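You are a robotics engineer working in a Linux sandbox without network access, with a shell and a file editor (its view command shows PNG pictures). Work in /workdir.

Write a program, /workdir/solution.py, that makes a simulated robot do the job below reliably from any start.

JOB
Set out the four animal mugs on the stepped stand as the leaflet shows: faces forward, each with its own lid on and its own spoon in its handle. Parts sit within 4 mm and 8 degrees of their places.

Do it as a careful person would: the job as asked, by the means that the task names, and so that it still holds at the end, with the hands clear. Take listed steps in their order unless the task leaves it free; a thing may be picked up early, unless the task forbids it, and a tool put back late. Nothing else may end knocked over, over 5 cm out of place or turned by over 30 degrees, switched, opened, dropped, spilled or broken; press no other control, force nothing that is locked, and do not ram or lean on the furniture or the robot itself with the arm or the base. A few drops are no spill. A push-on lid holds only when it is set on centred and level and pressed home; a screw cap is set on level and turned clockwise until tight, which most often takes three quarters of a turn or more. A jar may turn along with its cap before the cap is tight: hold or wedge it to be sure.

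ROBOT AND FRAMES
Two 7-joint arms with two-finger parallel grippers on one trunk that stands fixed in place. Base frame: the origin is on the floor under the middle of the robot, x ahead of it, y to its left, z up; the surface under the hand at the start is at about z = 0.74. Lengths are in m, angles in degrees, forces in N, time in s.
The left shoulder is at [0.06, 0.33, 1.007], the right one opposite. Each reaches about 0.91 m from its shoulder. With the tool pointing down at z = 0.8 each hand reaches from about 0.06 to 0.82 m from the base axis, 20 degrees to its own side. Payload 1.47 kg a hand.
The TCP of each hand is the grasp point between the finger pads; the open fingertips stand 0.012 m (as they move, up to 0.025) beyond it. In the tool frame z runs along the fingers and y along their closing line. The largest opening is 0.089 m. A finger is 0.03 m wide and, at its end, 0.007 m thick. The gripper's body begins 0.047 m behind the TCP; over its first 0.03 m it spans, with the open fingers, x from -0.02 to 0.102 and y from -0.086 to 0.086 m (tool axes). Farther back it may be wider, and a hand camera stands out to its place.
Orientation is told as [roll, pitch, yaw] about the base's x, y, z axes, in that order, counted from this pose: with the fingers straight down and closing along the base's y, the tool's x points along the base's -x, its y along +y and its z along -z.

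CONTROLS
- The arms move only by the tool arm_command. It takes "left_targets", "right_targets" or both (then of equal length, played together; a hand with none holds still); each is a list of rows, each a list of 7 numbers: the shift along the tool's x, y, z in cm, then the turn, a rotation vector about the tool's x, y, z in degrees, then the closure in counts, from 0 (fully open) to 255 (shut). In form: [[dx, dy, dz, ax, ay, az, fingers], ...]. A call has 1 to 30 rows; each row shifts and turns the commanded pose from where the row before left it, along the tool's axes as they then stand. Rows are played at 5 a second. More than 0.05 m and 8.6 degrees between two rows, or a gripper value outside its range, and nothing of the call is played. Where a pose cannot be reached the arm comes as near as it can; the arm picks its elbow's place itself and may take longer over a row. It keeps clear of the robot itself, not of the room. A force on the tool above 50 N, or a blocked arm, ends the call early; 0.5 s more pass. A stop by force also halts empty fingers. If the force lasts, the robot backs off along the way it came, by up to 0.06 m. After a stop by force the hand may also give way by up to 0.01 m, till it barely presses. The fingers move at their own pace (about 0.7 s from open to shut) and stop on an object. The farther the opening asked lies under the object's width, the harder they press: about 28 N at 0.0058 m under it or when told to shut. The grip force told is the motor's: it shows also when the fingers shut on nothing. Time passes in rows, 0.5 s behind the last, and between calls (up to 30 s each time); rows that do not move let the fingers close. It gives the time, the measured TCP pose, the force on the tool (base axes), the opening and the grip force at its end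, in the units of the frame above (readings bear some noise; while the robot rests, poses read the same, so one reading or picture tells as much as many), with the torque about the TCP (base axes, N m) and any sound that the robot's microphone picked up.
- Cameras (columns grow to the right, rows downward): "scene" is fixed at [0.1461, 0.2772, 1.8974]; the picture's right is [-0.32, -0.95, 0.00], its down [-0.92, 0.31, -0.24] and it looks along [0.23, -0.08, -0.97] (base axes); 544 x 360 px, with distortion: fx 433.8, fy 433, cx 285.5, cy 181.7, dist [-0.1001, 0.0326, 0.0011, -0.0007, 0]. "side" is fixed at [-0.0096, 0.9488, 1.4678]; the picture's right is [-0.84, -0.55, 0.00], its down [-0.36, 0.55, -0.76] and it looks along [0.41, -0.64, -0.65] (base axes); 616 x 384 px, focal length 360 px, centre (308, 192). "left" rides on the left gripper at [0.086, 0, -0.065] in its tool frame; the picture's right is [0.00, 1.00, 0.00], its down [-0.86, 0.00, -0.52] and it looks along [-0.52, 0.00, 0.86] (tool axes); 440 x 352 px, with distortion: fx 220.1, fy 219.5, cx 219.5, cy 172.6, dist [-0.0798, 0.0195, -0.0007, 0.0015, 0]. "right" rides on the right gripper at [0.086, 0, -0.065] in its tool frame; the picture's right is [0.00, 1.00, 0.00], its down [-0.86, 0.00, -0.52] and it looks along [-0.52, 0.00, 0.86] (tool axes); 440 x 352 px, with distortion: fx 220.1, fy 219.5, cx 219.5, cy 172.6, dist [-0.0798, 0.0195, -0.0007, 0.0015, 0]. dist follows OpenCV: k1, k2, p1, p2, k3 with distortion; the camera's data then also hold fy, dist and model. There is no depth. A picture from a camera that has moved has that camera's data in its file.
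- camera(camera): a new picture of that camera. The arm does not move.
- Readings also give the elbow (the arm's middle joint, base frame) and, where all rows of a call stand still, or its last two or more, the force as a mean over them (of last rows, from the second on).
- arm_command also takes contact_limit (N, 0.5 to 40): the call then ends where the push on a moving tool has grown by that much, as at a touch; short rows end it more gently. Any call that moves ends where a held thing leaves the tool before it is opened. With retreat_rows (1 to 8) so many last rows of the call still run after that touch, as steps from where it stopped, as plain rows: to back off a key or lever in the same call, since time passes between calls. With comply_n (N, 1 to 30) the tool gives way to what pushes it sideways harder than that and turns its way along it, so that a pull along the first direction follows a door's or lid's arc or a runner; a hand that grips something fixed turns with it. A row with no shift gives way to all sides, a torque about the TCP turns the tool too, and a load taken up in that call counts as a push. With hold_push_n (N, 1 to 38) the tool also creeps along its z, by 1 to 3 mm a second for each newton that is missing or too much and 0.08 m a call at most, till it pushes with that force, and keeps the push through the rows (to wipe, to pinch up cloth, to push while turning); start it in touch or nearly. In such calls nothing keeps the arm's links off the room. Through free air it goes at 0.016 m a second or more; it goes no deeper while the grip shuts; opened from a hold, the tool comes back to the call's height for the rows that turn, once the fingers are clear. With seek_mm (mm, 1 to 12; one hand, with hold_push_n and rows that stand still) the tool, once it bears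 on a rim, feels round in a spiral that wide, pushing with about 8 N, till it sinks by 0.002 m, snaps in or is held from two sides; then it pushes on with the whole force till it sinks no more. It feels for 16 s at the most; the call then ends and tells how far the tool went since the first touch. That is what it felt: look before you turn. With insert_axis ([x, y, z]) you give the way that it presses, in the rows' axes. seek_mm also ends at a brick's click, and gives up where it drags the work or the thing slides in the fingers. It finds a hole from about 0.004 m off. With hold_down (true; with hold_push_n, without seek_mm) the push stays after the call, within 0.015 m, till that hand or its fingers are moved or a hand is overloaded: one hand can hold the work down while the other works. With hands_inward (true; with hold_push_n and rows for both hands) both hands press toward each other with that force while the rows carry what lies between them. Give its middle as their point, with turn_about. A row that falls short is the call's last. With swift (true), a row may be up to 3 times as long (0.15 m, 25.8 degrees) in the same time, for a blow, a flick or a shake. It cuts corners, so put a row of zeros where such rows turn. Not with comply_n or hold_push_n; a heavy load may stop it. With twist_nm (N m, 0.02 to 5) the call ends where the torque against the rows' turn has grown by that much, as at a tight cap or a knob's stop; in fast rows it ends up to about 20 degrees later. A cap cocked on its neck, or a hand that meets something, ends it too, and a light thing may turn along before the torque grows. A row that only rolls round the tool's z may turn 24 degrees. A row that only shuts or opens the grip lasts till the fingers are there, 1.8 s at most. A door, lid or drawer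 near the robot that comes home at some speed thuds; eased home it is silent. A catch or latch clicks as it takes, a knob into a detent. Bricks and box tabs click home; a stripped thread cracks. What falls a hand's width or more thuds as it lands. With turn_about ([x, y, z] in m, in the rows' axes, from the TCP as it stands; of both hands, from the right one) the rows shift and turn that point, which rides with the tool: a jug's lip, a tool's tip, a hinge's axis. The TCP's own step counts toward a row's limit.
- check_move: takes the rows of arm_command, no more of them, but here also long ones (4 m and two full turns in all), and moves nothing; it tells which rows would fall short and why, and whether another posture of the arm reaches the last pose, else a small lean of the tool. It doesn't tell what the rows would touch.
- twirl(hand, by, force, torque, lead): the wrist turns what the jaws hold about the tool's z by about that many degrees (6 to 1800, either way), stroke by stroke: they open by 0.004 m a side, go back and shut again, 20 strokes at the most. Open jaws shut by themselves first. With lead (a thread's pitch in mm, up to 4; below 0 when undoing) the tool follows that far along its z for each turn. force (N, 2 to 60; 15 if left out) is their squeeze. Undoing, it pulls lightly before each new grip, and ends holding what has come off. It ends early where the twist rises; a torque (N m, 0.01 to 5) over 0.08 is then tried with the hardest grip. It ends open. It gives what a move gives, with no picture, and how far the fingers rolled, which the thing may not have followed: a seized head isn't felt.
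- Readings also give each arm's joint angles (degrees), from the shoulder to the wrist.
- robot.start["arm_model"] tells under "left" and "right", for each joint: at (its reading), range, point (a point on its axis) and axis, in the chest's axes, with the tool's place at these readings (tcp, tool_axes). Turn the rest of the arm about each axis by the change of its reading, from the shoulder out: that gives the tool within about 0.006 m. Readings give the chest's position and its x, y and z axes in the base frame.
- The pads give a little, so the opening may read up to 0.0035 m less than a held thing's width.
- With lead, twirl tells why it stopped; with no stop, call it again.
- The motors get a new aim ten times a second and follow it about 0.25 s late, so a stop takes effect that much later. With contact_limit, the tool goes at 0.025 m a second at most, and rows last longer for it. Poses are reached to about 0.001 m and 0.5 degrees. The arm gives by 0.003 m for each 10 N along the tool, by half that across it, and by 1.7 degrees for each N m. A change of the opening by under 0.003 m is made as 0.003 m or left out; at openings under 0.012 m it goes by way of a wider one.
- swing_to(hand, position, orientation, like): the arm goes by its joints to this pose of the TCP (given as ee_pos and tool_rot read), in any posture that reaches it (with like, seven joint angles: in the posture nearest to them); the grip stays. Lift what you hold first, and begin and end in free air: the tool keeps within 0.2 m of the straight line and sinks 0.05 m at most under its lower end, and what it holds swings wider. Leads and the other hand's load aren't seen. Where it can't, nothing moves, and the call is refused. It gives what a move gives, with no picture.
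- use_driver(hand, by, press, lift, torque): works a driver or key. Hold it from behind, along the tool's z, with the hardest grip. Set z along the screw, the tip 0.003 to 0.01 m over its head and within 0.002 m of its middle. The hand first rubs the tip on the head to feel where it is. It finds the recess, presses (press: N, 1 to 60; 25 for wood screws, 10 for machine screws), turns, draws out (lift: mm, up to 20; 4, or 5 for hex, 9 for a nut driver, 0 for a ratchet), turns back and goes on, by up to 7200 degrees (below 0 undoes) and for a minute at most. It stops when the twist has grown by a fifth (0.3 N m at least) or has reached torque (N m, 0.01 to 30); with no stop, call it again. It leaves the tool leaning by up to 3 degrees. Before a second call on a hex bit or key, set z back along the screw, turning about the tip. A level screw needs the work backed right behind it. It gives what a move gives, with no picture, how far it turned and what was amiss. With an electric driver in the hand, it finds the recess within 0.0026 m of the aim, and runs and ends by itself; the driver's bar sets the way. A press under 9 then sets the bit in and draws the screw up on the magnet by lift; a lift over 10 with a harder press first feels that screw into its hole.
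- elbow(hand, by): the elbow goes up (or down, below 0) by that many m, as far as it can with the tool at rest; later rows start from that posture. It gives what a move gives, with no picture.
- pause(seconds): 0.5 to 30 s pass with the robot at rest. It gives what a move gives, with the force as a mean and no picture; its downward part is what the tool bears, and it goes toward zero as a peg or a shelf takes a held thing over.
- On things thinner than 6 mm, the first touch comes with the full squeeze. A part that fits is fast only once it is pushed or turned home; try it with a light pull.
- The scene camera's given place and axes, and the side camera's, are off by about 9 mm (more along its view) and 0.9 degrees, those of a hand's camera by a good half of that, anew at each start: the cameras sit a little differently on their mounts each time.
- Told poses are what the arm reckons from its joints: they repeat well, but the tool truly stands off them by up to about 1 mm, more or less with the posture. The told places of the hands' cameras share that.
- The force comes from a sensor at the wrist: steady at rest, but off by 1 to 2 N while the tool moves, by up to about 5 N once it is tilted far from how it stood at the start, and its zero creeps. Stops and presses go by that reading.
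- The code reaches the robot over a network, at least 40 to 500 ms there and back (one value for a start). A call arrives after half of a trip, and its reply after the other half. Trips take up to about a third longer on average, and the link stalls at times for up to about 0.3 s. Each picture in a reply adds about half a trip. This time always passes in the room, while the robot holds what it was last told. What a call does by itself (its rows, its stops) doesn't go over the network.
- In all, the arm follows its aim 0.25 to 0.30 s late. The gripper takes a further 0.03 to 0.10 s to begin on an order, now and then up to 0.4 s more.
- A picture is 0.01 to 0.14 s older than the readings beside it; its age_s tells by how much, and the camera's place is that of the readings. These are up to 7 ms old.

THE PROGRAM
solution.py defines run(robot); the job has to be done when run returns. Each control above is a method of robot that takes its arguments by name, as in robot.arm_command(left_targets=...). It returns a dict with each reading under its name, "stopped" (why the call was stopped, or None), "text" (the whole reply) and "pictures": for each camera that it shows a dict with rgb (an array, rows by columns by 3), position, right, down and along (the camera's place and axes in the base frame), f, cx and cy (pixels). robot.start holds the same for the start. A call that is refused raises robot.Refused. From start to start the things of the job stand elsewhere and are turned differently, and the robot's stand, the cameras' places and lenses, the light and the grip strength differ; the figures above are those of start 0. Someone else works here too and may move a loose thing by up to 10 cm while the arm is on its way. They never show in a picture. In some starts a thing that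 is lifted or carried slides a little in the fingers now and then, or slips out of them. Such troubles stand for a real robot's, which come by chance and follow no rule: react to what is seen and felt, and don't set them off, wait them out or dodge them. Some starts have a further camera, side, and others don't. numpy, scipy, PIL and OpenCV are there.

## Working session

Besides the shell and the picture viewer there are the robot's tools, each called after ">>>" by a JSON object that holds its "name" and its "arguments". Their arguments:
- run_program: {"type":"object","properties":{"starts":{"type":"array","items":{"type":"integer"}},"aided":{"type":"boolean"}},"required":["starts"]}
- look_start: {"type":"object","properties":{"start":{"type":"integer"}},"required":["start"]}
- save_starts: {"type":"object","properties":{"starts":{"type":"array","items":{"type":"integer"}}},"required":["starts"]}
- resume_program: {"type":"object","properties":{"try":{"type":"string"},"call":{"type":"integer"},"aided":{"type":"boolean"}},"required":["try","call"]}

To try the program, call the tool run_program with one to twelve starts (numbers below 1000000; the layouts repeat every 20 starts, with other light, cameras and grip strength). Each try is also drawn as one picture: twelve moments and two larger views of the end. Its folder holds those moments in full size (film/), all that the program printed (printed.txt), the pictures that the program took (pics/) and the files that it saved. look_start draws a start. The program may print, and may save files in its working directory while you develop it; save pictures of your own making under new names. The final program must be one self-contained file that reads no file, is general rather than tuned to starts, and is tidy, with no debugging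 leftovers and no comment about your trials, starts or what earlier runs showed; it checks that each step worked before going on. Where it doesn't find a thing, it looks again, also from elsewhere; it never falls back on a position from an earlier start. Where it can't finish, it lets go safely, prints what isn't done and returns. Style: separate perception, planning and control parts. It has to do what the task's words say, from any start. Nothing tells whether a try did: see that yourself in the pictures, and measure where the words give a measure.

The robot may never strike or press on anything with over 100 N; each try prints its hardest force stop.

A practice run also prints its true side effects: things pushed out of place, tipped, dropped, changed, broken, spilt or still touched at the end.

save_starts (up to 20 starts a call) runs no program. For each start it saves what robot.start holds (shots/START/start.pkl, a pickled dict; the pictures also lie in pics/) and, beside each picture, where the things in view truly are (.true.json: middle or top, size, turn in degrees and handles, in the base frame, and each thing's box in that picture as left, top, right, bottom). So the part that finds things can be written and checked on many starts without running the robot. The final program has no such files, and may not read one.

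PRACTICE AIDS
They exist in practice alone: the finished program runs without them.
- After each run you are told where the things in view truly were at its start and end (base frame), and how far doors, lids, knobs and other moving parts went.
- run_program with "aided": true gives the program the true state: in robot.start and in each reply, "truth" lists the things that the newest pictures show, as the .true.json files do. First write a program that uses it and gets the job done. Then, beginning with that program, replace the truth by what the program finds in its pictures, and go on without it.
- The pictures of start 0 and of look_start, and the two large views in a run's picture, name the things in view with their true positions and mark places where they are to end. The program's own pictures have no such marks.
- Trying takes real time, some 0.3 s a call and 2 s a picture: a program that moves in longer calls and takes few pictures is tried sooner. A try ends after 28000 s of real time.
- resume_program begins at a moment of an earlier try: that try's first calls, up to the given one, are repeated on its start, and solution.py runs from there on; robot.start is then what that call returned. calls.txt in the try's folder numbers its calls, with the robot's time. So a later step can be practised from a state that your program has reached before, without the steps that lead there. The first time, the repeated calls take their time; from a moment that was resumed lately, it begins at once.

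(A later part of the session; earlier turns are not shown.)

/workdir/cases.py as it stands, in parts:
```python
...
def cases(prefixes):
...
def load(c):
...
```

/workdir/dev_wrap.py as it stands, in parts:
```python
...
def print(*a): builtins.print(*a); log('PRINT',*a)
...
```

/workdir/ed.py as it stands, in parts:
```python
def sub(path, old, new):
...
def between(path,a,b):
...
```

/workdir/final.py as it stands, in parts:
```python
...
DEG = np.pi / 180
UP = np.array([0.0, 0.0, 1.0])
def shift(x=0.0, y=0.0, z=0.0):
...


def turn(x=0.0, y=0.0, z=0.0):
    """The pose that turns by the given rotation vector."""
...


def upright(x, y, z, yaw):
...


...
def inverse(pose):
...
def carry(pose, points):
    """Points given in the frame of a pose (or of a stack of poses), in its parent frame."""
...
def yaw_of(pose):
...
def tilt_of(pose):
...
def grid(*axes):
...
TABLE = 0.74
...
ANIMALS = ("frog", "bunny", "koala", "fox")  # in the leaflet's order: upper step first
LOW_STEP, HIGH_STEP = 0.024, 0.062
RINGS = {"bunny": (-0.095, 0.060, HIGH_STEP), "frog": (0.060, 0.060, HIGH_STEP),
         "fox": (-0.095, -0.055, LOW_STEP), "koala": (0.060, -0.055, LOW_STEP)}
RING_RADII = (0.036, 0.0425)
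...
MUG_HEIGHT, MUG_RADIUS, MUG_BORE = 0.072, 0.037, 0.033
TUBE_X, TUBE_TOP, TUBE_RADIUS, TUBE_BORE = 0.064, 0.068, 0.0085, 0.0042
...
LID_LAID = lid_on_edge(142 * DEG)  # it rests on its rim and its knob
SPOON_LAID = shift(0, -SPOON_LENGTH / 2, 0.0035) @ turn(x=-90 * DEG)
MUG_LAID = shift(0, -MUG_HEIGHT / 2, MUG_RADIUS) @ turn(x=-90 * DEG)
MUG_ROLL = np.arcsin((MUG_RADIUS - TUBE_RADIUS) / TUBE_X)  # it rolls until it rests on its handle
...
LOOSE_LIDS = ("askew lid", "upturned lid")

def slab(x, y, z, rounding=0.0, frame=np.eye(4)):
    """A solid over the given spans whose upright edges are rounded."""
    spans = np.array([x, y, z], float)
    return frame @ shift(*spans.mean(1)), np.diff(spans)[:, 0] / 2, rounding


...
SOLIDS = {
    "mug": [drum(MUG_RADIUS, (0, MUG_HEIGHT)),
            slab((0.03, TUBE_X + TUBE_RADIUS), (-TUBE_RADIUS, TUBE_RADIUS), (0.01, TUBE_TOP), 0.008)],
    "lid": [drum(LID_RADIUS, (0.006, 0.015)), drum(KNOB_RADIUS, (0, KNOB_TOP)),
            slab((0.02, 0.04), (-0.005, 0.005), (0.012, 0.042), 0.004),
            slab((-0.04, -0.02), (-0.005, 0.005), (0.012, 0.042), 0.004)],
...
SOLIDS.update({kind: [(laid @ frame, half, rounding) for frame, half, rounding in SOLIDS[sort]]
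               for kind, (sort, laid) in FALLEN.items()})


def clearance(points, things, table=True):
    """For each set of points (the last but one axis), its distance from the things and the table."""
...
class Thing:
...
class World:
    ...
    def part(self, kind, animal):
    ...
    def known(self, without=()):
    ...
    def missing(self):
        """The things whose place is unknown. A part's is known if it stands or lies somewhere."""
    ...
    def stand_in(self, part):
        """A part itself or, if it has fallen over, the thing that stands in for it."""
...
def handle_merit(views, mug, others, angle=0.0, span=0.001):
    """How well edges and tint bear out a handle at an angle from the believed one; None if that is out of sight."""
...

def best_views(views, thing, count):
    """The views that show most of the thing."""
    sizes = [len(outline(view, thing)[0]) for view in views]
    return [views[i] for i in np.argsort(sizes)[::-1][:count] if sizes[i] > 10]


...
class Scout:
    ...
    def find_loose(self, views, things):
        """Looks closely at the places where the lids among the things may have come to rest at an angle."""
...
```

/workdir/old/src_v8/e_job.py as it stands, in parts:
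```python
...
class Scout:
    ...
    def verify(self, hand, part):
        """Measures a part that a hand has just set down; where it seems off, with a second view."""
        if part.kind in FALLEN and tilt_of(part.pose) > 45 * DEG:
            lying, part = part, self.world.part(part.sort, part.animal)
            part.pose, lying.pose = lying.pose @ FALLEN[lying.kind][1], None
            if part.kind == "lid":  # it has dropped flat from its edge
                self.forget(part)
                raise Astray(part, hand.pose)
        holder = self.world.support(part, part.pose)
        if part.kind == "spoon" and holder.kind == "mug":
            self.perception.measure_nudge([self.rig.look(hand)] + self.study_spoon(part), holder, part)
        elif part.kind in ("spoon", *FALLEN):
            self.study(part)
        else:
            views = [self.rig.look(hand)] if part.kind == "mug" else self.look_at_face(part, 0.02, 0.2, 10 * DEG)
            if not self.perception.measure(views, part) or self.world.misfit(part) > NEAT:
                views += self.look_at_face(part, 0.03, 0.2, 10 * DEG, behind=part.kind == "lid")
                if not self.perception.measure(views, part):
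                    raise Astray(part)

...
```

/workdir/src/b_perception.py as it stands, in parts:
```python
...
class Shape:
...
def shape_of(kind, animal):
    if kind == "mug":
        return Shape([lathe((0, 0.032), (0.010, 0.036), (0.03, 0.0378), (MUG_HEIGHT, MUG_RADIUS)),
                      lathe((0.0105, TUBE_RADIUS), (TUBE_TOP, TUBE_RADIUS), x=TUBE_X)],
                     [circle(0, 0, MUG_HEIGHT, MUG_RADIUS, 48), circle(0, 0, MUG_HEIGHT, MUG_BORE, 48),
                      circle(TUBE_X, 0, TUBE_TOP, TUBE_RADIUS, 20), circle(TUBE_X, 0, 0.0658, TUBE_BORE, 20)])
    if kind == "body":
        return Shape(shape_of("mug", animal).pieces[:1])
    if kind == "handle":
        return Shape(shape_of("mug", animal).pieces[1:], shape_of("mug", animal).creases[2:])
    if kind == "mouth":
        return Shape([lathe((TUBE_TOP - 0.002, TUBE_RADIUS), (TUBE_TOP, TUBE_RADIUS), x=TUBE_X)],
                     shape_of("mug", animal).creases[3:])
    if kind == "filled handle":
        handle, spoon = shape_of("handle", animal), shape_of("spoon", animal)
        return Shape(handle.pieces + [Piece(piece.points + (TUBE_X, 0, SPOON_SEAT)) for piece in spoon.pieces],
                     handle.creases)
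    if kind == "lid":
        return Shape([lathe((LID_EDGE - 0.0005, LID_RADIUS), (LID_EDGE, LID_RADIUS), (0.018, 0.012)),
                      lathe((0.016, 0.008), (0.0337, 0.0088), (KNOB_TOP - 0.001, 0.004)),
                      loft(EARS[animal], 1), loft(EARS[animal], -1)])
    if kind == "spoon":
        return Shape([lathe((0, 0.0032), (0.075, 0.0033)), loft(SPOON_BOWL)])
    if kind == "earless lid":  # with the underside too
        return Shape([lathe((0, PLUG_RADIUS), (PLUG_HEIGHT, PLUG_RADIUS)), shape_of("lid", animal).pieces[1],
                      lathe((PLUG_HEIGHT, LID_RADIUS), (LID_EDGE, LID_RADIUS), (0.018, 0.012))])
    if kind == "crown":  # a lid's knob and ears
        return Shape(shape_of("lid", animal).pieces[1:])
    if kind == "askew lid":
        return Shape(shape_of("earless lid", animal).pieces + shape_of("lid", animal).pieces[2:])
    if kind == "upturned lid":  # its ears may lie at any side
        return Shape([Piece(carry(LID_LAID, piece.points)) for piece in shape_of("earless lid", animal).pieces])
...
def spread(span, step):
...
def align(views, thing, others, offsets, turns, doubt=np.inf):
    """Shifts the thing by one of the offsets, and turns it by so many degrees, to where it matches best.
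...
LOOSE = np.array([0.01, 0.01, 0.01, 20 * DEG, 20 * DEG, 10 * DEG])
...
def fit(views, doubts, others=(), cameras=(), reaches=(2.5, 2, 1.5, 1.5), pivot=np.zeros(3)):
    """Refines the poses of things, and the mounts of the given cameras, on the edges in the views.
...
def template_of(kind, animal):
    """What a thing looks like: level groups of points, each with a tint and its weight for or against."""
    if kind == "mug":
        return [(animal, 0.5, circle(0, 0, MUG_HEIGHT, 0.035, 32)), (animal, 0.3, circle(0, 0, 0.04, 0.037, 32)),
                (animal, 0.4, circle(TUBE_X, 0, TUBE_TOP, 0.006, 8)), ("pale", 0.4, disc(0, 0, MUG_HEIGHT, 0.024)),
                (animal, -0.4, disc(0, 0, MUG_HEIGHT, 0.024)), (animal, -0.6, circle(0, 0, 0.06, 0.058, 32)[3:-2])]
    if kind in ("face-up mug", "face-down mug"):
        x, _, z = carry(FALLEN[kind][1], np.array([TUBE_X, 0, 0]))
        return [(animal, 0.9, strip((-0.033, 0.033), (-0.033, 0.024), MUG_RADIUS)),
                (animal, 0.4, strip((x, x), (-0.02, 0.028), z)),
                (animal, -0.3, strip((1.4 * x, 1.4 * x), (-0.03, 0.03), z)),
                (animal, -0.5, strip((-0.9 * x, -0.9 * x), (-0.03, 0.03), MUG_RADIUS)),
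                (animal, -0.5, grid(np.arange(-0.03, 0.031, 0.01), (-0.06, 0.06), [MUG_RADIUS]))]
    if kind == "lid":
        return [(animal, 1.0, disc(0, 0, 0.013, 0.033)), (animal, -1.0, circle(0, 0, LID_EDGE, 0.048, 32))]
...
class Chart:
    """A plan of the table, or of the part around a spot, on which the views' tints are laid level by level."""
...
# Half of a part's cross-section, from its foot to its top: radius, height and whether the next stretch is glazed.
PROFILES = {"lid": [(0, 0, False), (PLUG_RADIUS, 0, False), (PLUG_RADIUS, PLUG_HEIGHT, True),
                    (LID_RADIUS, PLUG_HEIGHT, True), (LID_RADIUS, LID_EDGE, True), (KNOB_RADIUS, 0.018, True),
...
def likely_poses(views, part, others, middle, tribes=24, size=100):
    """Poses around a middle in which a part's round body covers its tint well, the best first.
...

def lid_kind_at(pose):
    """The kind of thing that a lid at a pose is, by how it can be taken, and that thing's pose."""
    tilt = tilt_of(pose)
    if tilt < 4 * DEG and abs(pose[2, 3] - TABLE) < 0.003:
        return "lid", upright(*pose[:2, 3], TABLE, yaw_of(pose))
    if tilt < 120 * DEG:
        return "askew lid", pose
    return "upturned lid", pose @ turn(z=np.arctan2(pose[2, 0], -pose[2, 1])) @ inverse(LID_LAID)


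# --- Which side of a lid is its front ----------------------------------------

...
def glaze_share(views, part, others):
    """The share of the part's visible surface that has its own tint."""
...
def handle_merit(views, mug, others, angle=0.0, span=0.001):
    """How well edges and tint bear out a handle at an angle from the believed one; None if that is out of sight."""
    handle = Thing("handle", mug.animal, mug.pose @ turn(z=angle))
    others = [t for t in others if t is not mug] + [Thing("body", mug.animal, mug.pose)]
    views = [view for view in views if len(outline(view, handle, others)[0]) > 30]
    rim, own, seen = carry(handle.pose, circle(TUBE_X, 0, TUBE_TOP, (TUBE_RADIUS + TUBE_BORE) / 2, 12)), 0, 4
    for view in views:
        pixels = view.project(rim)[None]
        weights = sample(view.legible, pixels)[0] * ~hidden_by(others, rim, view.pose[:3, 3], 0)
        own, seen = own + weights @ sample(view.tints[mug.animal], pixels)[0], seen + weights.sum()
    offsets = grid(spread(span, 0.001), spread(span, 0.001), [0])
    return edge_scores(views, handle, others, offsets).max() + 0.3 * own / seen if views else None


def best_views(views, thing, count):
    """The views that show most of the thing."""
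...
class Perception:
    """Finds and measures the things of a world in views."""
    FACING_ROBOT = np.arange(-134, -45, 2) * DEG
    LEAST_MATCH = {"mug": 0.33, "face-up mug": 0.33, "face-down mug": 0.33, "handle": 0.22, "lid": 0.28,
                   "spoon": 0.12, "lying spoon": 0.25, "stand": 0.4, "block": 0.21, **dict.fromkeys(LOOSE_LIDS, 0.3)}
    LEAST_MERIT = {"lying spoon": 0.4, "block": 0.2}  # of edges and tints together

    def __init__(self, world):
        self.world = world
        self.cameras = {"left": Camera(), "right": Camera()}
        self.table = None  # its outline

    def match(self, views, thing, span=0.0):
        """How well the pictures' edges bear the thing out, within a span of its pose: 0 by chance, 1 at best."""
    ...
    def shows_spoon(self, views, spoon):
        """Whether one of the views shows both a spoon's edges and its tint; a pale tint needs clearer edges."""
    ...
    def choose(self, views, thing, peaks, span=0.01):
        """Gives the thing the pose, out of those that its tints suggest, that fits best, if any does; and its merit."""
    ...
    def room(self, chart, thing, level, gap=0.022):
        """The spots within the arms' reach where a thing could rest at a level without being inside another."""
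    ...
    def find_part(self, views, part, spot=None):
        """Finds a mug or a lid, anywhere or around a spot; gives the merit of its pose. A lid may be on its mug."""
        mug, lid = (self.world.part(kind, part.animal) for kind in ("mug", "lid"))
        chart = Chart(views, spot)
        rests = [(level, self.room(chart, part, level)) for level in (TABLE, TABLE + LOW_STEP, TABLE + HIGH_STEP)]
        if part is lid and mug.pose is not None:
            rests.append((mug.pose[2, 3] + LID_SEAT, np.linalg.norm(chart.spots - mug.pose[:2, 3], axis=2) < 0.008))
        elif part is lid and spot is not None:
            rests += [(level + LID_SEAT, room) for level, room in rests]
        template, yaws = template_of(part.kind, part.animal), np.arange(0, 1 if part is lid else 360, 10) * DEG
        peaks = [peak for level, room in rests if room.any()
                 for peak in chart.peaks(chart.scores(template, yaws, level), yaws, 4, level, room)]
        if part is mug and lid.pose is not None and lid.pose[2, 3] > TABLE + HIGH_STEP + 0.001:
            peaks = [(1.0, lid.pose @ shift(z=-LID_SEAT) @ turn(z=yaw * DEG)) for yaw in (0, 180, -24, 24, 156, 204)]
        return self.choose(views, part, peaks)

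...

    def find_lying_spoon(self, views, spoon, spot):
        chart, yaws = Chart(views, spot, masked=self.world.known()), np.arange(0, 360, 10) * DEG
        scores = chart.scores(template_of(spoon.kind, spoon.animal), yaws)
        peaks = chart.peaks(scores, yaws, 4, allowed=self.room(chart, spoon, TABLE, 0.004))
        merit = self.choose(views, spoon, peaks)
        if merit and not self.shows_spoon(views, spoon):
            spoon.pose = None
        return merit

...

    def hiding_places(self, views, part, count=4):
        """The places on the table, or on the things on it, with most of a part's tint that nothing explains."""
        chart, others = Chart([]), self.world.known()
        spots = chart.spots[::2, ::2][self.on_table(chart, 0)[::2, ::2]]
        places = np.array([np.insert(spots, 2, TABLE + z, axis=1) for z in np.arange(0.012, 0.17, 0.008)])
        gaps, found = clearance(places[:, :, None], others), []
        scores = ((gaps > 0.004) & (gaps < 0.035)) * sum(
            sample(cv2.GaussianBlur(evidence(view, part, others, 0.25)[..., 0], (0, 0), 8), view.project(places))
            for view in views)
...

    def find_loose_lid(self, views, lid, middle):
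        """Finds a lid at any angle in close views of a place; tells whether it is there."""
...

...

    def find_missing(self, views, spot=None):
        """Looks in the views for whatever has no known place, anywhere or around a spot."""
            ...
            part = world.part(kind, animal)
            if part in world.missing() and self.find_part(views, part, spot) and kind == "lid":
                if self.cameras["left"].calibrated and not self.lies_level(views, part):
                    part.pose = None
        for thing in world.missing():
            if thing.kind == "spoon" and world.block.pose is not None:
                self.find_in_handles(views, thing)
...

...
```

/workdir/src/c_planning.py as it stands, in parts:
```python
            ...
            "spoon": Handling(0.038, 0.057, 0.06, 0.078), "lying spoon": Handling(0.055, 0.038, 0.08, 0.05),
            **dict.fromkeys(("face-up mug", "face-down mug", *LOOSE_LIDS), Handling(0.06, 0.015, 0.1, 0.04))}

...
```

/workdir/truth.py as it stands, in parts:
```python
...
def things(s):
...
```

```bash
cd /workdir && sed -n 28,95p dev_wrap.py | cut -c1-330; cat ed.py; grep -h CASE runs/045*/dev.txt | head -3; cat pv.py | cut -c1-220
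```

```text
            if name=='camera':
                pic=dict(r['pictures'][k['camera']]); pic['rgb']=cv2.imencode('.png',pic['rgb'])[1]; s.fresh=[t['name'] for t in r.get('truth',[]) or []]
                s.log.append(dict(tag=_stack(),side=k['camera'],pic=pic,truth=dict(s.truth),fresh=s.fresh,call=s.n,read={a:b for a,b in s.last.items() if a not in('pictures','text','truth','arm_model')},
                    aim=s.job.rig.hands[k['camera']].aim,belief={(t.kind,t.animal):t.pose for t in s.job.world.things},mounts={a:(c.mount,c.wood,c.calibrated) for a,c in s.job.rig.perception.cameras.items()}))
            else:
                s.last=r
                if r['stopped'] and not ('as much as was asked' in r['stopped'] and 'set_down' in _stack()): log('  STOP',s.n,_stack(),r['stopped'][:200])
            return r
        return f
    def err(s,thing):
        if thing.kind=='lying spoon' and thing.pose is not None:
            ts=[t for n,t in s.truth.items() if NAMES.get(n)==('spoon',thing.animal)]
            return f"dc{1000*(carry(thing.pose@SPOON_LAID,np.array([0,0,.055]))-ts[0]['centre'])} yaw{yaw_of(thing.pose)/DEG:.0f}/{ts[0]['yaw']} tilt{ts[0]['tilt']}" if ts else ''
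        if thing.kind in LOOSE_LIDS and thing.pose is not None:
            ts=[t for n,t in s.truth.items() if NAMES.get(n)==('lid',thing.animal)]
            return f"dc{1000*(carry(thing.pose@thing.laid,np.array([0,0,ts[0]['size'][2]/2]))-ts[0]['centre'])} tilt{tilt_of(thing.pose@thing.laid)/DEG:.0f}/{ts[0]['tilt']}" if ts else ''
        if thing.kind in FALLEN and thing.pose is not None:
            ts=[t for n,t in s.truth.items() if NAMES.get(n)==('mug',thing.animal)]
            return f"dc{1000*(carry(thing.pose@FALLEN[thing.kind][1],np.array([.0175,0,.036]))-ts[0]['centre'])} dh{1000*(carry(thing.pose@FALLEN[thing.kind][1],np.array([.064,0,.039]))-ts[0]['handles'][0])} tilt{ts[0]['tilt']}" if ts else ''
        ts=[t for n,t in s.truth.items() if NAMES.get(n)==(thing.kind,thing.animal)]
        if not ts or thing.pose is None: return ''
        P=thing.pose
        if thing.kind=='spoon': P=P@shift(z=.055); P=upright(P[0,3],P[1,3],P[2,3]-.055,yaw_of(P))
        e=_six(inverse(truth_pose(ts[0]))@P); return f"err{e[[0,1,2,5]]}"+(f" TILT{ts[0]['tilt']}" if ts[0]['tilt']>2 else '')+('' if ts[0]['name'] in s.fresh else ' (old)')
R=None
def _wrap(cls,name,after):
    orig=getattr(cls,name)
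    def f(self,*a,**k):
        pre=[x.pose if isinstance(x,Thing) else None for x in a]
        try: r=orig(self,*a,**k)
        except Setback as e:
            if name in('move','study','survey'): log(f'  SETBACK {name} n{R.n} p{len(R.log)-1}:',e)
            raise
        after(self,r,pre,*a,**k); return r
    setattr(cls,name,f)
_m=[0]
def _refine(self,r,pre,*a,**k): _m[0]=r
_wrap(Perception,'refine',_refine)
def _at(): return f'n{R.n} p{len(R.log)-1}'
_wrap(Perception,'measure',lambda s,r,pre,views,t,doubts=None: log(f"  {_at()} measure {t} {'ok' if r else 'FAIL'} m{_m[0]:.2f} d{_six(inverse(pre[1])@t.pose)[[0,1,5]]} {R.err(t)}"))
_wrap(Perception,'measure_nudge',lambda s,r,pre,view,t,sp: log(f"  {_at()} nudge {t} d{_six(inverse(pre[1])@t.pose)[[0,1,5]]} misfit{s.world.misfit(t):.2f} {R.err(t)}"))
_wrap(Perception,'measure_mouth',lambda s,r,pre,view,t: log(f"  {_at()} base {t} d{_six(inverse(pre[1])@t.pose)[[0,1,5]]} {R.err(t)}"))
_wrap(Perception,'belies',lambda s,r,pre,view,t: r and log(f'  {_at()} BELIES {t} FAIL m{s.match([view],t,0.003):.2f} {R.err(t)}'))
def _shows(s,r,pre,views,t):
    if views and sys._getframe(2).f_code.co_name not in('measure','<genexpr>','find_spoons','choose') or 'review' in _stack(): log(f"  {_at()} shows {t} {'ok' if r else 'FAIL'} m{s.match(views,t,0.003):.2f}"+(f" g{glaze_share(views,t,s.world.known()):.2f}" if t.animal else '')+f" {R.err(t)}"+(' review' if 'review' in _stack() el
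_wrap(Perception,'shows',_shows)
_ms=mark_strengths
def mark_strengths(*a):
    r=_ms(*a); log(f"  {_at()} marks {a[1]}",[round(float(x),2) for x in r]); return r
_choose=Perception.choose
def _choose2(s,views,t,peaks,*a,**k):
    r=_choose(s,views,t,peaks,*a,**k); log(f"  {_at()} choose {t}",sorted([round(float(p[0]),2) for p in peaks])[::-1][:3],f"m{s.match(best_views(views,t,5),t):.2f}" if r else 'none'); return r
Perception.choose=_choose2
_wrap(Perception,'measure_held',lambda s,r,pre,view,t,tool: log(f"  {_at()} held {t} m{s.match([view],t):.2f} d{_six(inverse(pre[1])@t.pose)} togoal{_six(inverse(s.world.goal_of(t))@t.pose) if t.kind in PART_KINDS else ''} {R.err(t)}"))
_wrap(Perception,'find_missing',lambda s,r,pre,views,around=None: log(f"  {_at()} find_missing({len(views)}) still missing:",[str(t) for t in s.world.missing() if t.kind not in FALLEN]))
_wrap(Planner,'transfer',lambda s,r,pre,part,goal,h: log(f"{part} {r.side} grasp{np.round(Rotation.from_matrix((r.grasp.tool@FINGERS_DOWN)[:3,:3]).as_euler('xyz',degrees=True))} w{r.grasp.width} cost{r.cost:.1f}"+('' if any(r.goal is g for g in goal) else ' RELAY'),'t',R.last['t']))
def _survey(s,r,pre):
    log('survey',_at(),'glare',{k:round(float(v),2) for k,v in s.rig.glare.items()},[_six(c.mount) for c in s.perception.cameras.values()])
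    log('   ',' | '.join(f"{t} {R.err(t).replace(' (old)','')}" for t in s.world.things if R.err(t)))
_wrap(Scout,'survey',_survey)
_wrap(Scout,'study',lambda *a: None)
_wrap(Scout,'find_again',lambda s,r,pre,t,spot: log(f"  {_at()} FIND_AGAIN {t}",('NOT FOUND' if t in s.world.missing() else 'OTHER WAY UP') if t.pose is None else f"d{_six(inverse(pre[0])@t.pose) if pre[0] is not None else ''} {R.err(t)}"))
_wrap(Handler,'move',lambda s,r,pre,t,goal: log(f"  {_at()} placed {t}"+(f" togoal{_six(inverse(s.world.goal_of(t))@t.pose)[[0,1,2,5]]}" if t.kind in PART_KINDS else '')))
_wrap(Perception,'find_loose_lid',lambda s,r,pre,views,lid,mid: log(f"  {_at()} FIND_LOOSE {lid} at{1000*mid}",(f"{s.world.stand_in(lid)} {R.err(s.world.stand_in(lid))}" if r else 'no')))
_wrap(Perception,'lies_level',lambda s,r,pre,views,lid: r or log(f"  {_at()} FAIL not level {lid} {R.err(lid)}"))
_wrap(Perception,'measure_knock',lambda s,r,pre,views,t: apart(pre[1],t.pose)[0]>0.0024 and log(f"  {_at()} FAIL KNOCKED {t} d{_six(inverse(pre[1])@t.pose)[[0,1,5]]} {R.err(t)}"))
_wrap(Rig,'look_at',lambda s,r,pre,*a: r or log(f'  {_at()} NOVIEW',_stack()))
_init=Job.__init__
def sub(path, old, new):
    path={'A':'src/a_geometry.py','B':'src/b_perception.py','C':'src/c_planning.py','D':'src/d_control.py','E':'src/e_job.py'}.get(path,path)
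    s=open('/workdir/'+path).read()
    assert s.count(old)==1, (path, old, s.count(old))
    open('/workdir/'+path,'w').write(s.replace(old,new))
def between(path,a,b):
    path={'A':'src/a_geometry.py','B':'src/b_perception.py','C':'src/c_planning.py','D':'src/d_control.py','E':'src/e_job.py'}.get(path,path)
    s=open('/workdir/'+path).read(); i=s.index(a); return s[i:s.index(b,i+1)] if b else s[i:]
CASE frog mug 20 24 28 [0.469, 0.151, 0.84] 8
CASE bunny mug 30 34 38 [0.313, 0.41, 0.769] 91
CASE koala mug 40 44 48 [0.422, 0.243, 0.839] 6
from data import *
import sys,time,os
exe('src/a_geometry.py','src/b_perception.py','src/c_planning.py','truthworld.py')
import __main__ as M
globals().update({k:v for k,v in M.__dict__.items() if not k.startswith('__')})
def mkview(e,cams): 
    r=e['read']; side=e['side']; pose=M.shift(*r[side+'_ee_pos']); pose[:3,:3]=M.Rotation.from_euler('xyz',r[side+'_tool_rot'],degrees=True).as_matrix()
    v=M.View(cams[e['side']],e['pic'],pose@M.FINGERS_DOWN,r[side+'_grip_width']); v.e=e; v.tool=pose@M.FINGERS_DOWN; return v
def tworld(e):
    w=M.World([[.06,.33,1.007],[.06,-.33,1.007]]); P=M.truth_poses(e['truth'].values())
    for t in w.things: t.pose=P.get((t.kind,t.animal))
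    return w
def draw(v,things,others=(),scale=3,crop=None,gain=1.2,mask=True,spacing=2.5):
    rgb=v.rgb*gain
    if mask: rgb=rgb+(1-v.free[...,None])*np.array([0,0,50])
    im=cv2.resize(rgb.clip(0,255).astype(np.uint8)[:,:,::-1],None,fx=scale,fy=scale,interpolation=cv2.INTER_CUBIC)
    for t in things:
        P,n=M.outline(v,t,others,spacing)
        if len(P):
            for u in v.project(M.carry(t.pose,P)): cv2.circle(im,(int(round((u[0]+.5)*scale-.5)),int(round((u[1]+.5)*scale-.5))),1 if scale>2 else 0,(255,255,0),-1)
    if crop is not None:
        c,h=crop; c=v.project(c); c=np.clip(np.round(c),h,np.array(v.rgb.shape[1::-1])-h).astype(int); im=im[(c[1]-h)*scale:(c[1]+h)*scale,(c[0]-h)*scale:(c[0]+h)*scale]
    return np.ascontiguousarray(im)
def six(T): return np.r_[1000*T[:3,3],np.degrees(M.rotvec_of(T))]
def cams_of(d):
    m=pickle.load(open('mounts.pkl','rb'))[d]; cams={}
    for s,(mount,wood) in m.items():
        c=cams[s]=M.Camera(); c.mount=mount; c.wood=wood; c.calibrated=True
    return cams
def part_of(w,e): a,k=e['tag'].split('_')[:2]; return w.part(k,a)
def run_dir(s): return sorted(glob.glob(f'runs/*_start{s}'))[-1]
_LL={}
def entry(s,i):
    d=run_dir(s) if not isinstance(s,str) else s
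    if d not in _LL: _LL.clear(); _LL[d]=pickle.load(open(d+'/log.pkl','rb'))[1]
    e=dict(_LL[d][i]); e['pic']=dict(e['pic']); e['pic']['rgb']=cv2.imdecode(e['pic']['rgb'],1); e['i']=i; e['final_mounts']=_LL[d][-1]['mounts']; return e
def view_of(e):
    cams={}
    for s,(m,w,c) in e['final_mounts'].items():
        k=cams[s]=M.Camera(); k.mount=m; k.wood=w; k.calibrated=True
    return mkview(e,cams)
def bworld(e):
    w=M.World([[.06,.33,1.007],[.06,-.33,1.007]])
    for t in w.things: t.pose=e['belief'].get((t.kind,t.animal))
    return w
def tagpart(w,e): a,k=e['tag'].split(':')[0].split('_'); return w.part(k,a)
import json
def raw_views(d,ref,lo,hi,opening=None):
    """views of an unaided run's pictures, with the mounts of the dev entry ref"""
    cams={}
    for s,(m,w,c) in ref['final_mounts'].items():
        k=cams[s]=M.Camera(); k.mount=m; k.wood=w; k.calibrated=True
    out=[]
    for f in sorted(glob.glob(d+'/pics/*.png'),key=lambda f:int(os.path.basename(f).split('_')[0])):
        n,side=os.path.basename(f)[:-4].split('_')
        if side in cams and lo<=int(n)<=hi:
            pic=json.load(open(f[:-4]+'.json')); pic['rgb']=cv2.imread(f)[:,:,::-1].copy()
            told=M.shift(*pic['position']); told[:3,:3]=np.array([pic['right'],pic['down'],pic['along']]).T
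            v=M.View(cams[side],pic,told@M.inverse(M.CAMERA_ON_TOOL),opening or M.WIDE_OPEN); v.n=int(n); v.side=side; out.append(v)
    return out
```

```bash
cd /workdir && python - <<'EOF'
from ed import *
# geometry
sub('A', between('A','MUG_LAID = shift','def slab'), '''MUG_ROLL = np.arcsin((MUG_RADIUS - TUBE_RADIUS) / TUBE_X)  # on its side, a mug rolls until it rests on its handle
MUG_LAID = [shift(0, -MUG_HEIGHT / 2, MUG_RADIUS) @ turn(x=-90 * DEG) @ turn(z=roll)
            for roll in (MUG_ROLL, np.pi - MUG_ROLL)]
FALLEN = {"askew mug": ("mug", np.eye(4)), "askew lid": ("lid", np.eye(4)), "upturned lid": ("lid", LID_LAID),
          "lying spoon": ("spoon", SPOON_LAID)}
LOOSE_KINDS = ("askew mug", "askew lid", "upturned lid")  # these may rest at any angle


''')
sub('A','''               for kind, (sort, laid) in FALLEN.items()})
''','''               for kind, (sort, laid) in FALLEN.items()}, handle=SOLIDS["mug"][1:])
''')
# perception
sub('B','''    if kind == "body":
        return Shape(shape_of("mug", animal).pieces[:1])
''','''    if kind == "round mug":  # without its handle
        return Shape(shape_of("mug", animal).pieces[:1], shape_of("mug", animal).creases[:2])
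''')
sub('B','Thing("body", mug.animal','Thing("round mug", mug.animal')
sub('B','if kind == "earless lid":  # with the underside too','if kind == "round lid":  # without its ears, but with its underside')
s=open('src/b_perception.py').read().replace('"earless lid"','"round lid"').replace('LOOSE_LIDS','LOOSE_KINDS'); open('src/b_perception.py','w').write(s)
sub('B', between('B','    if kind in ("face-up mug", "face-down mug"):','    if kind == "lid":\n        return [(animal, 1.0'), '')
sub('B','''PROFILES = {"lid": [''','''PROFILES = {"mug": [(0, 0, True), (0.032, 0, True), (0.036, 0.010, True), (MUG_RADIUS, MUG_HEIGHT, True),
                    (MUG_BORE, MUG_HEIGHT, False), (0, MUG_HEIGHT, False)],
            "lid": [''')
sub('B', between('B','def lid_kind_at','# --- Which side'), '''def kind_at(sort, pose):
    """The kind of thing that a mug or a lid at a pose is, by how it can be taken, and that thing's pose."""
    tilt = tilt_of(pose)
    for level in LEVELS:
        if tilt < 4 * DEG and abs(pose[2, 3] - level) < 0.003:
            return sort, upright(*pose[:2, 3], level, yaw_of(pose))
    if sort == "mug" or tilt < 120 * DEG:
        return f"askew {sort}", pose
    return "upturned lid", pose @ turn(z=np.arctan2(pose[2, 0], -pose[2, 1])) @ inverse(LID_LAID)


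''')
sub('A','''LOW_STEP, HIGH_STEP = 0.024, 0.062
''','''LOW_STEP, HIGH_STEP = 0.024, 0.062
LEVELS = (TABLE, TABLE + LOW_STEP, TABLE + HIGH_STEP)
''')
sub('B','for level in (TABLE, TABLE + LOW_STEP, TABLE + HIGH_STEP)]','for level in LEVELS]')
sub('B', between('B','    LEAST_MATCH = {','    LEAST_MERIT'), '''    LEAST_MATCH = {"mug": 0.33, "handle": 0.22, "lid": 0.28, "spoon": 0.12, "lying spoon": 0.25, "stand": 0.4,
                   "block": 0.21, **dict.fromkeys(LOOSE_KINDS, 0.3)}
''')
sub('B', between('B','    def find_lying_spoon','    def hiding_places'), '''    def find_lying_spoons(self, views, spot=None):
        """Finds missing spoons that lie on the table, anywhere or around a spot."""
        for animal in [thing.animal for thing in self.world.missing() if thing.kind == "spoon"]:
            spoon, yaws = self.world.part("lying spoon", animal), np.arange(0, 360, 10) * DEG
            chart = Chart(views, spot, masked=self.world.known())
            scores = chart.scores(template_of(spoon.kind, animal), yaws)
            peaks = chart.peaks(scores, yaws, 4, allowed=self.room(chart, spoon, TABLE, 0.004))
            if self.choose(views, spoon, peaks) and not self.shows_spoon(views, spoon):
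                spoon.pose = None

''')
sub('B', between('B','    def find_loose_lid','    def find_missing'), '''    def find_loose(self, views, part, middle):
        """Finds a mug or a lid at any angle in close views of a place; tells whether it is there."""
        others, offsets = self.world.known(), grid(*[spread(0.01, 0.002)] * 3)
        found = []
        for start in [*likely_poses(views, part, others, middle)[:16], shift(*(middle - 0.012 * UP))]:
            body = Thing(f"round {part.kind}", part.animal, start)
            align(views, body, others, offsets, [0])
            fit(views, {body: LOOSE}, others, reaches=(6, 5, 4, 3, 2, 1.5))
            found.append((self.match(views, body), body.pose))
            if found[-1][0] > 0.45:
                break
        whole = Thing(f"askew {part.kind}", part.animal, max(found, key=lambda pair: pair[0])[1])
        align(views, whole, others, np.zeros((1, 3)), range(0, 360, 4))
        fit(views, {whole: LOOSE}, others)
        trait = Thing("crown" if part.kind == "lid" else "handle", part.animal, whole.pose)  # unlike other round things
        if self.match(views, whole) + self.match(views, trait) < 0.52 or glaze_share(views, whole, others) < 0.15:
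            return False
        kind, pose = kind_at(part.kind, whole.pose)
        self.world.part(kind, part.animal).pose = pose
        return True

    def rests_level(self, views, part):
        loose = Thing(f"askew {part.kind}", part.animal, part.pose)
        fit(best_views(views, part, 5), {loose: LOOSE}, self.world.known([part]), reaches=(5, 4, 3, 2, 1.5))
        return tilt_of(loose.pose) < 5 * DEG and abs((loose.pose - part.pose)[2, 3]) < 0.0035

''')
sub('B', between('B','            if part in world.missing() and self.find_part','        for thing in world.missing():\n            if thing.kind == "spoon" and world.block'), '''            if part in world.missing() and self.find_part(views, part, spot) and self.cameras["left"].calibrated:
                if not self.rests_level(views, part):
                    part.pose = None
''')
s=open('src/c_planning.py').read().replace('("face-up mug", "face-down mug", *LOOSE_LIDS)','LOOSE_KINDS'); open('src/c_planning.py','w').write(s)
EOF
cat > t_mug.py <<'EOF'
from cases import *
names={'frog':'frog mug','bunny':'bunny mug','fox':'fox mug','koala':'koala mug'}
def errs(T,tr): return 1000*np.linalg.norm(M.carry(T,np.array([.0175,0,.036]))-tr['centre']),1000*np.linalg.norm(M.carry(T,np.array([.064,0,.039]))-tr['handles'][0])
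sel=eval(sys.argv[1]); 
for i,c in enumerate(cases(['045'])):
    if i not in sel: continue
    w,P,far,near=load(c); part=w.part('mug',c['animal']); part.pose=None; tr=near[-1].e['truth'][names[c['animal']]]; t0=time.time(); s=''
    if P.find_part(far,part,c['centre'][:2]): s+=' far:%s d%.0f/%.0f'%('LEVEL' if P.rests_level(far,part) else 'askew',*errs(part.pose,tr))
    part.pose=None
    hp=P.hiding_places(far,part); ds=[int(1000*np.linalg.norm(b-c['centre'])) for b in hp]; t1=time.time()
    ok=P.find_loose(near,part,hp[next((j for j,d in enumerate(ds) if d<60),0)])
    if ok:
        m=w.stand_in(part); s+=f" {m.kind} m{P.match(near,m):.2f} h{P.match(near,M.Thing('handle',m.animal,m.pose)):.2f} d%.0f/%.0f t{M.tilt_of(m.pose)/M.DEG:.0f}"%errs(m.pose,tr)
    print(i,c['animal'],'tilt',c['tilt'],ds[:1] if ds[0]<60 else ds,s,f"{time.time()-t1:.0f}s",flush=True)
EOF
export OMP_NUM_THREADS=1 OPENBLAS_NUM_THREADS=1; python t_mug.py "range(0,13)" > o1.txt 2>&1 & python t_mug.py "range(13,25)" > o2.txt 2>&1; wait; cat o1.txt o2.txt
```

```text
0 frog tilt 8.0 [42]  far:askew d5/4 askew mug m0.64 h0.54 d0/3 t8 5s
1 bunny tilt 91.0 [23]  askew mug m0.67 h0.33 d18/69 t90 5s
2 koala tilt 6.0 [19]  far:askew d4/4 askew mug m0.58 h0.46 d1/3 t6 4s
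3 frog tilt 180.0 [16]  askew mug m0.45 h-0.01 d1/2 t180 4s
4 bunny tilt 0.0 [41]  far:askew d4/7 askew mug m0.58 h0.38 d1/3 t0 5s
5 frog tilt 11.0 [51]  far:askew d6/6 askew mug m0.60 h0.44 d1/4 t11 5s
6 bunny tilt 7.0 [19]  far:askew d7/15 askew mug m0.73 h0.17 d36/128 t6 5s
7 koala tilt 0.0 [18]  far:LEVEL d0/3 4s
8 fox tilt 28.0 [32]  far:askew d65/78 askew mug m0.65 h0.52 d1/3 t28 4s
9 frog tilt 91.0 [22]  askew mug m0.64 h0.00 d19/73 t90 5s
10 bunny tilt 91.0 [46]  askew mug m0.60 h0.17 d21/78 t91 4s
11 koala tilt 0.0 [36]  far:askew d4/7 askew mug m0.51 h0.52 d1/3 t0 5s
12 fox tilt 96.0 [18]  askew mug m0.61 h0.00 d19/66 t99 4s
13 frog tilt 94.0 [22]  askew mug m0.61 h0.29 d11/42 t94 5s
14 bunny tilt 89.0 [13]  askew mug m0.57 h0.00 d17/63 t89 5s
15 koala tilt 0.0 [24]  far:LEVEL d1/3 mug m0.62 h0.56 d1/3 t0 4s
16 fox tilt 0.0 [44]  far:LEVEL d2/3 mug m0.67 h0.48 d1/3 t0 5s
17 frog tilt 91.0 [8]  askew mug m0.64 h0.42 d21/77 t90 6s
18 bunny tilt 91.0 [32]  askew mug m0.66 h0.18 d25/90 t91 5s
19 koala tilt 91.0 [25]  askew mug m0.67 h0.33 d19/69 t90 5s
20 frog tilt 5.0 [200, 45, 169]  far:LEVEL d2/1 askew mug m0.43 h0.13 d27/112 t6 5s
21 koala tilt 91.0 [11]  8s
22 frog tilt 91.0 [36]  askew mug m0.71 h0.33 d19/70 t91 5s
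23 bunny tilt 91.0 [27]  askew mug m0.67 h0.32 d17/61 t90 4s
24 fox tilt 91.0 [37]  askew mug m0.62 h0.43 d35/129 t92 4s
```

```bash
cd /workdir && cat > t_x.py <<'EOF'
from cases import *
names={'frog':'frog mug','bunny':'bunny mug','fox':'fox mug','koala':'koala mug'}
cs=cases(['045']); out={}
for i in eval(sys.argv[1]):
    c=cs[i]; w,P,far,near=load(c); part=w.part('mug',c['animal']); part.pose=None; tr=near[-1].e['truth'][names[c['animal']]]
    hp=P.hiding_places(far,part); ds=[int(1000*np.linalg.norm(b-c['centre'])) for b in hp]; mid=hp[next((j for j,d in enumerate(ds) if d<60),0)]
    others,offsets=w.known(),M.grid(*[M.spread(0.01,0.002)]*3); found=[]
    for start in M.likely_poses(near,part,others,mid)[:16]:
        body=M.Thing('round mug',part.animal,start); M.align(near,body,others,offsets,[0]); M.fit(near,{body:M.LOOSE},others,reaches=(6,5,4,3,2,1.5))
        found.append((P.match(near,body),body.pose))
    T=max(found,key=lambda p:p[0])[1]; mug=M.Thing('mug',part.animal,T); h=M.carry(M.inverse(T),np.array(tr['handles'][0])); true=np.degrees(np.arctan2(h[1],h[0]))%360
    angles=np.arange(0,360,4); ms=np.array([M.handle_merit(near,mug,others,a*M.DEG) or 0 for a in angles]); off=np.abs((angles-true+180)%360-180)
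    print(i,c['animal'],c['tilt'],'body',' '.join('%.2f'%f[0] for f in found[:8]),'best %.2f'%max(f[0] for f in found),'z%.0f r%.0f hz%.0f'%(1000*(T[2,3]-.74),1000*np.hypot(*h[:2]),1000*h[2]),'true %.2f other %.2f'%(ms[off<7].max(),ms[off>15].max()),flush=True)
    out[i]=T
pickle.dump(out,open(sys.argv[2],'wb'))
EOF
export OMP_NUM_THREADS=1 OPENBLAS_NUM_THREADS=1; python t_x.py "range(0,13)" d1.pkl > o1.txt 2>&1 & python t_x.py "range(13,25)" d2.pkl > o2.txt 2>&1; wait; cat o1.txt o2.txt
```

```text
0 frog 8.0 body 0.65 0.65 0.65 0.65 0.65 0.25 0.19 0.28 best 0.65 z66 r64 hz42 true 0.78 other 0.13
1 bunny 91.0 body 0.68 0.68 0.68 0.68 0.68 0.25 0.31 0.30 best 0.68 z37 r64 hz41 true 0.69 other 0.49
2 koala 6.0 body 0.59 0.59 0.59 0.59 0.36 0.36 0.59 0.22 best 0.59 z65 r64 hz42 true 0.75 other 0.24
3 frog 180.0 body 0.50 0.50 0.50 0.50 0.50 0.26 0.25 0.25 best 0.50 z71 r65 hz41 true 0.48 other 0.16
4 bunny 0.0 body 0.59 0.43 0.21 0.22 0.05 0.22 0.18 0.19 best 0.59 z66 r64 hz42 true 0.74 other 0.13
5 frog 11.0 body 0.60 0.60 0.60 0.60 0.60 0.28 0.35 0.34 best 0.60 z67 r65 hz43 true 0.82 other 0.14
6 bunny 7.0 body 0.74 0.74 0.74 0.74 0.74 0.74 0.43 0.37 best 0.74 z3 r65 hz43 true 0.83 other 0.14
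7 koala 0.0 body 0.26 0.29 0.44 0.23 0.48 0.25 0.30 0.30 best 0.48 z84 r67 hz51 true 0.15 other 0.11
8 fox 28.0 body 0.67 0.67 0.67 0.67 0.67 0.67 0.35 0.37 best 0.67 z38 r64 hz42 true 0.67 other 0.22
9 frog 91.0 body 0.64 0.64 0.64 0.64 0.64 0.29 0.29 0.28 best 0.64 z37 r64 hz40 true 0.54 other 0.28
10 bunny 91.0 body 0.60 0.60 0.24 0.60 0.19 0.21 0.50 0.27 best 0.60 z38 r64 hz41 true 0.41 other 0.24
11 koala 0.0 body 0.52 0.52 0.52 0.52 0.36 0.25 0.22 0.24 best 0.52 z28 r64 hz42 true 0.73 other 0.13
12 fox 96.0 body 0.61 0.61 0.61 0.28 0.26 0.61 0.22 0.51 best 0.61 z66 r63 hz41 true 0.51 other 0.25
13 frog 94.0 body 0.61 0.60 0.60 0.35 0.34 0.23 0.22 0.26 best 0.61 z63 r64 hz41 true 0.60 other 0.30
14 bunny 89.0 body 0.57 0.57 0.57 0.57 0.44 0.44 0.44 0.42 best 0.57 z64 r63 hz40 true 0.56 other 0.25
15 koala 0.0 body 0.63 0.63 0.63 0.63 0.63 0.34 0.23 0.28 best 0.63 z0 r64 hz42 true 0.75 other 0.09
16 fox 0.0 body 0.71 0.71 0.71 0.71 0.71 0.64 0.28 0.71 best 0.71 z0 r64 hz42 true 0.70 other 0.13
17 frog 91.0 body 0.63 0.49 0.64 0.35 0.33 0.63 0.37 0.30 best 0.64 z38 r65 hz43 true 0.65 other 0.56
18 bunny 91.0 body 0.67 0.67 0.67 0.67 0.26 0.26 0.27 0.26 best 0.67 z37 r64 hz41 true 0.53 other 0.46
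19 koala 91.0 body 0.44 0.44 0.44 0.42 0.67 0.67 0.67 0.33 best 0.67 z37 r65 hz42 true 0.55 other 0.41
20 frog 5.0 body 0.50 0.56 0.30 0.33 0.22 0.19 0.17 0.16 best 0.57 z141 r57 hz56 true 0.09 other 0.15
21 koala 91.0 body 0.37 0.36 0.16 0.16 0.17 0.16 0.24 0.16 best 0.42 z36 r64 hz33 true 0.30 other 0.27
22 frog 91.0 body 0.71 0.71 0.71 0.63 0.50 0.29 0.30 0.29 best 0.71 z38 r64 hz43 true 0.60 other 0.33
23 bunny 91.0 body 0.67 0.67 0.67 0.67 0.61 0.36 0.35 0.67 best 0.67 z37 r64 hz41 true 0.37 other 0.35
24 fox 91.0 body 0.60 0.61 0.61 0.31 0.35 0.61 0.32 0.49 best 0.61 z37 r65 hz40 true 0.57 other 0.44
```

```bash
cd /workdir && cat > t_y.py <<'EOF'
from cases import *
names={'frog':'frog mug','bunny':'bunny mug','fox':'fox mug','koala':'koala mug'}
cs=cases(['045'])
for i,T in pickle.load(open(sys.argv[1],'rb')).items():
    if i in(0,2,4,5,6,7,11,15,16,20): continue
    c=cs[i]; w,P,far,near=load(c); part=w.part('mug',c['animal']); part.pose=None; tr=near[-1].e['truth'][names[c['animal']]]
    others=w.known(); mug=M.Thing('mug',part.animal,T); h=M.carry(M.inverse(T),np.array(tr['handles'][0])); true=np.degrees(np.arctan2(h[1],h[0]))%360
    angles=np.arange(0,360,4); off=np.abs((angles-true+180)%360-180); t0=time.time()
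    ms=np.array([M.handle_merit(near,mug,others,a*M.DEG) or 0 for a in angles]); t1=time.time()
    body=M.Thing('round mug',part.animal,T)
    gs=np.array([M.glaze_share(near,M.Thing('handle',part.animal,T@M.turn(z=a*M.DEG)),[body]) for a in angles]); t2=time.time()
    gaps=np.array([M.clearance(M.carry(T@M.turn(z=a*M.DEG),np.array([[.064,0,.02],[.064,0,.06]])),others) for a in angles])
    f=lambda v:'%.2f/%.2f'%(v[off<7].max(),v[off>15].max())
    print(i,c['animal'],'edges',f(ms),'glaze',f(gs),'sum',f(ms+gs),'prod',f(ms*gs),'free',f((ms+gs)*(gaps>0)),'%.1f %.1f'%(t1-t0,t2-t1),flush=True)
EOF
export OMP_NUM_THREADS=1 OPENBLAS_NUM_THREADS=1; python t_y.py d1.pkl > o1.txt 2>&1 & python t_y.py d2.pkl > o2.txt 2>&1; wait; cat o1.txt o2.txt
```

```text
1 bunny edges 0.69/0.49 glaze 0.89/0.64 sum 1.57/0.86 prod 0.61/0.15 free 1.57/0.68 1.1 0.1
3 frog edges 0.48/0.16 glaze 0.82/0.33 sum 1.31/0.42 prod 0.40/0.04 free 1.31/0.42 1.1 0.1
8 fox edges 0.67/0.22 glaze 0.41/0.20 sum 1.08/0.36 prod 0.27/0.03 free 1.08/0.36 1.3 0.2
9 frog edges 0.54/0.28 glaze 0.78/0.63 sum 1.30/0.85 prod 0.41/0.14 free 1.30/0.58 1.2 0.2
10 bunny edges 0.41/0.24 glaze 0.86/0.66 sum 1.28/0.84 prod 0.36/0.14 free 1.28/0.51 1.2 0.2
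12 fox edges 0.51/0.25 glaze 0.54/0.48 sum 1.04/0.62 prod 0.27/0.06 free 1.04/0.46 1.3 0.1
13 frog edges 0.60/0.30 glaze 0.79/0.51 sum 1.40/0.81 prod 0.48/0.15 free 1.40/0.41 1.3 0.1
14 bunny edges 0.56/0.25 glaze 0.87/0.67 sum 1.43/0.67 prod 0.49/0.08 free 1.43/0.59 1.2 0.1
17 frog edges 0.65/0.56 glaze 0.85/0.68 sum 1.50/0.92 prod 0.56/0.19 free 1.50/0.75 1.4 0.2
18 bunny edges 0.53/0.46 glaze 0.89/0.80 sum 1.42/1.12 prod 0.47/0.26 free 1.42/0.83 1.1 0.2
19 koala edges 0.55/0.41 glaze 0.79/0.63 sum 1.28/0.83 prod 0.40/0.17 free 1.28/0.70 1.1 0.2
21 koala edges 0.30/0.27 glaze 0.80/0.69 sum 1.08/0.80 prod 0.23/0.10 free 1.05/0.70 1.2 0.1
22 frog edges 0.60/0.33 glaze 0.86/0.62 sum 1.43/0.89 prod 0.50/0.18 free 1.43/0.62 1.2 0.1
23 bunny edges 0.37/0.35 glaze 0.89/0.70 sum 1.26/0.96 prod 0.33/0.21 free 1.26/0.63 1.1 0.1
24 fox edges 0.57/0.44 glaze 0.62/0.43 sum 1.16/0.86 prod 0.34/0.19 free 1.16/0.31 1.1 0.1
```

```bash
cd /workdir && python - <<'EOF'
from ed import *
sub('B', between('B','        align(views, whole, others, np.zeros((1, 3)), range(0, 360, 4))','        kind, pose = kind_at'), '''        if part.kind == "lid":
            align(views, whole, others, np.zeros((1, 3)), range(0, 180, 6))
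        else:
            whole.pose = whole.pose @ turn(z=handle_angle(views, whole, others))
        fit(views, {whole: LOOSE}, others)
        if not self.shows_loose(views, whole):
            return False
''')
sub('B','''    def rests_level(''','''    def shows_loose(self, views, part):
        """Whether views show a part's tint and outline, and what tells it from other round things."""
        others = self.world.known()
        if part.sort == "lid":
            trait = self.match(views, Thing("crown", part.animal, part.pose))
        else:
            trait = (handle_merit(views, part, others) or 0) - self.LEAST_MATCH["handle"]
        return self.match(views, part) + trait > 0.52 and glaze_share(views, part, others) > 0.15

    def rests_level(''')
sub('B','''def best_views(''','''def handle_angle(views, mug, others):
    """How far from the believed side of a mug its handle stands out, in views from all around."""
    def merit(angle):
        handle = Thing("handle", mug.animal, mug.pose @ turn(z=angle))
        return (handle_merit(views, mug, others, angle) or 0) + glaze_share(
            views, handle, [Thing("round mug", mug.animal, mug.pose)])

    return max(np.arange(0, 360, 4) * DEG, key=merit)


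def best_views(''')
EOF
sed -i 's/h{P.match(near,M.Thing(.handle.,m.animal,m.pose)):.2f}/h{M.handle_merit(near,m,w.known([m])) or 0:.2f}/' t_mug.py
export OMP_NUM_THREADS=1 OPENBLAS_NUM_THREADS=1; python t_mug.py "range(0,13)" > o1.txt 2>&1 & python t_mug.py "range(13,25)" > o2.txt 2>&1; wait; cat o1.txt o2.txt | sed 's/askew mug/am/'
```

```text
0 frog tilt 8.0 [42]  far:askew d5/4 am m0.64 h0.76 d0/3 t8 7s
1 bunny tilt 91.0 [23]  am m0.64 h0.71 d1/3 t90 5s
2 koala tilt 6.0 [19]  far:askew d4/4 am m0.58 h0.75 d1/3 t6 5s
3 frog tilt 180.0 [16]  am m0.45 h0.49 d1/2 t180 5s
4 bunny tilt 0.0 [41]  far:askew d4/7 am m0.58 h0.74 d1/3 t0 5s
5 frog tilt 11.0 [51]  far:askew d6/6 am m0.60 h0.81 d1/4 t11 6s
6 bunny tilt 7.0 [19]  far:askew d7/15 am m0.73 h0.83 d1/4 t6 6s
7 koala tilt 0.0 [18]  far:LEVEL d0/3 5s
8 fox tilt 28.0 [32]  far:askew d65/78 am m0.65 h0.67 d1/3 t28 5s
9 frog tilt 91.0 [22]  am m0.60 h0.56 d1/2 t91 6s
10 bunny tilt 91.0 [46]  am m0.54 h0.47 d1/3 t91 5s
11 koala tilt 0.0 [36]  far:askew d4/7 am m0.51 h0.75 d1/3 t0 6s
12 fox tilt 96.0 [18]  am m0.56 h0.48 d4/8 t99 5s
13 frog tilt 94.0 [22]  am m0.58 h0.61 d2/2 t94 6s
14 bunny tilt 89.0 [13]  am m0.52 h0.57 d2/1 t89 5s
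15 koala tilt 0.0 [24]  far:LEVEL d1/3 mug m0.62 h0.82 d1/3 t0 4s
16 fox tilt 0.0 [44]  far:LEVEL d2/3 mug m0.67 h0.71 d1/3 t0 6s
17 frog tilt 91.0 [8]  am m0.59 h0.64 d1/4 t90 6s
18 bunny tilt 91.0 [32]  am m0.57 h0.55 d1/2 t90 5s
19 koala tilt 91.0 [25]  am m0.62 h0.57 d1/3 t90 5s
20 frog tilt 5.0 [200, 45, 169]  far:LEVEL d2/1 6s
21 koala tilt 91.0 [11]  8s
22 frog tilt 91.0 [36]  am m0.64 h0.64 d1/4 t91 6s
23 bunny tilt 91.0 [27]  am m0.58 h0.40 d1/2 t90 5s
24 fox tilt 91.0 [37]  am m0.59 h0.61 d1/2 t91 5s
```

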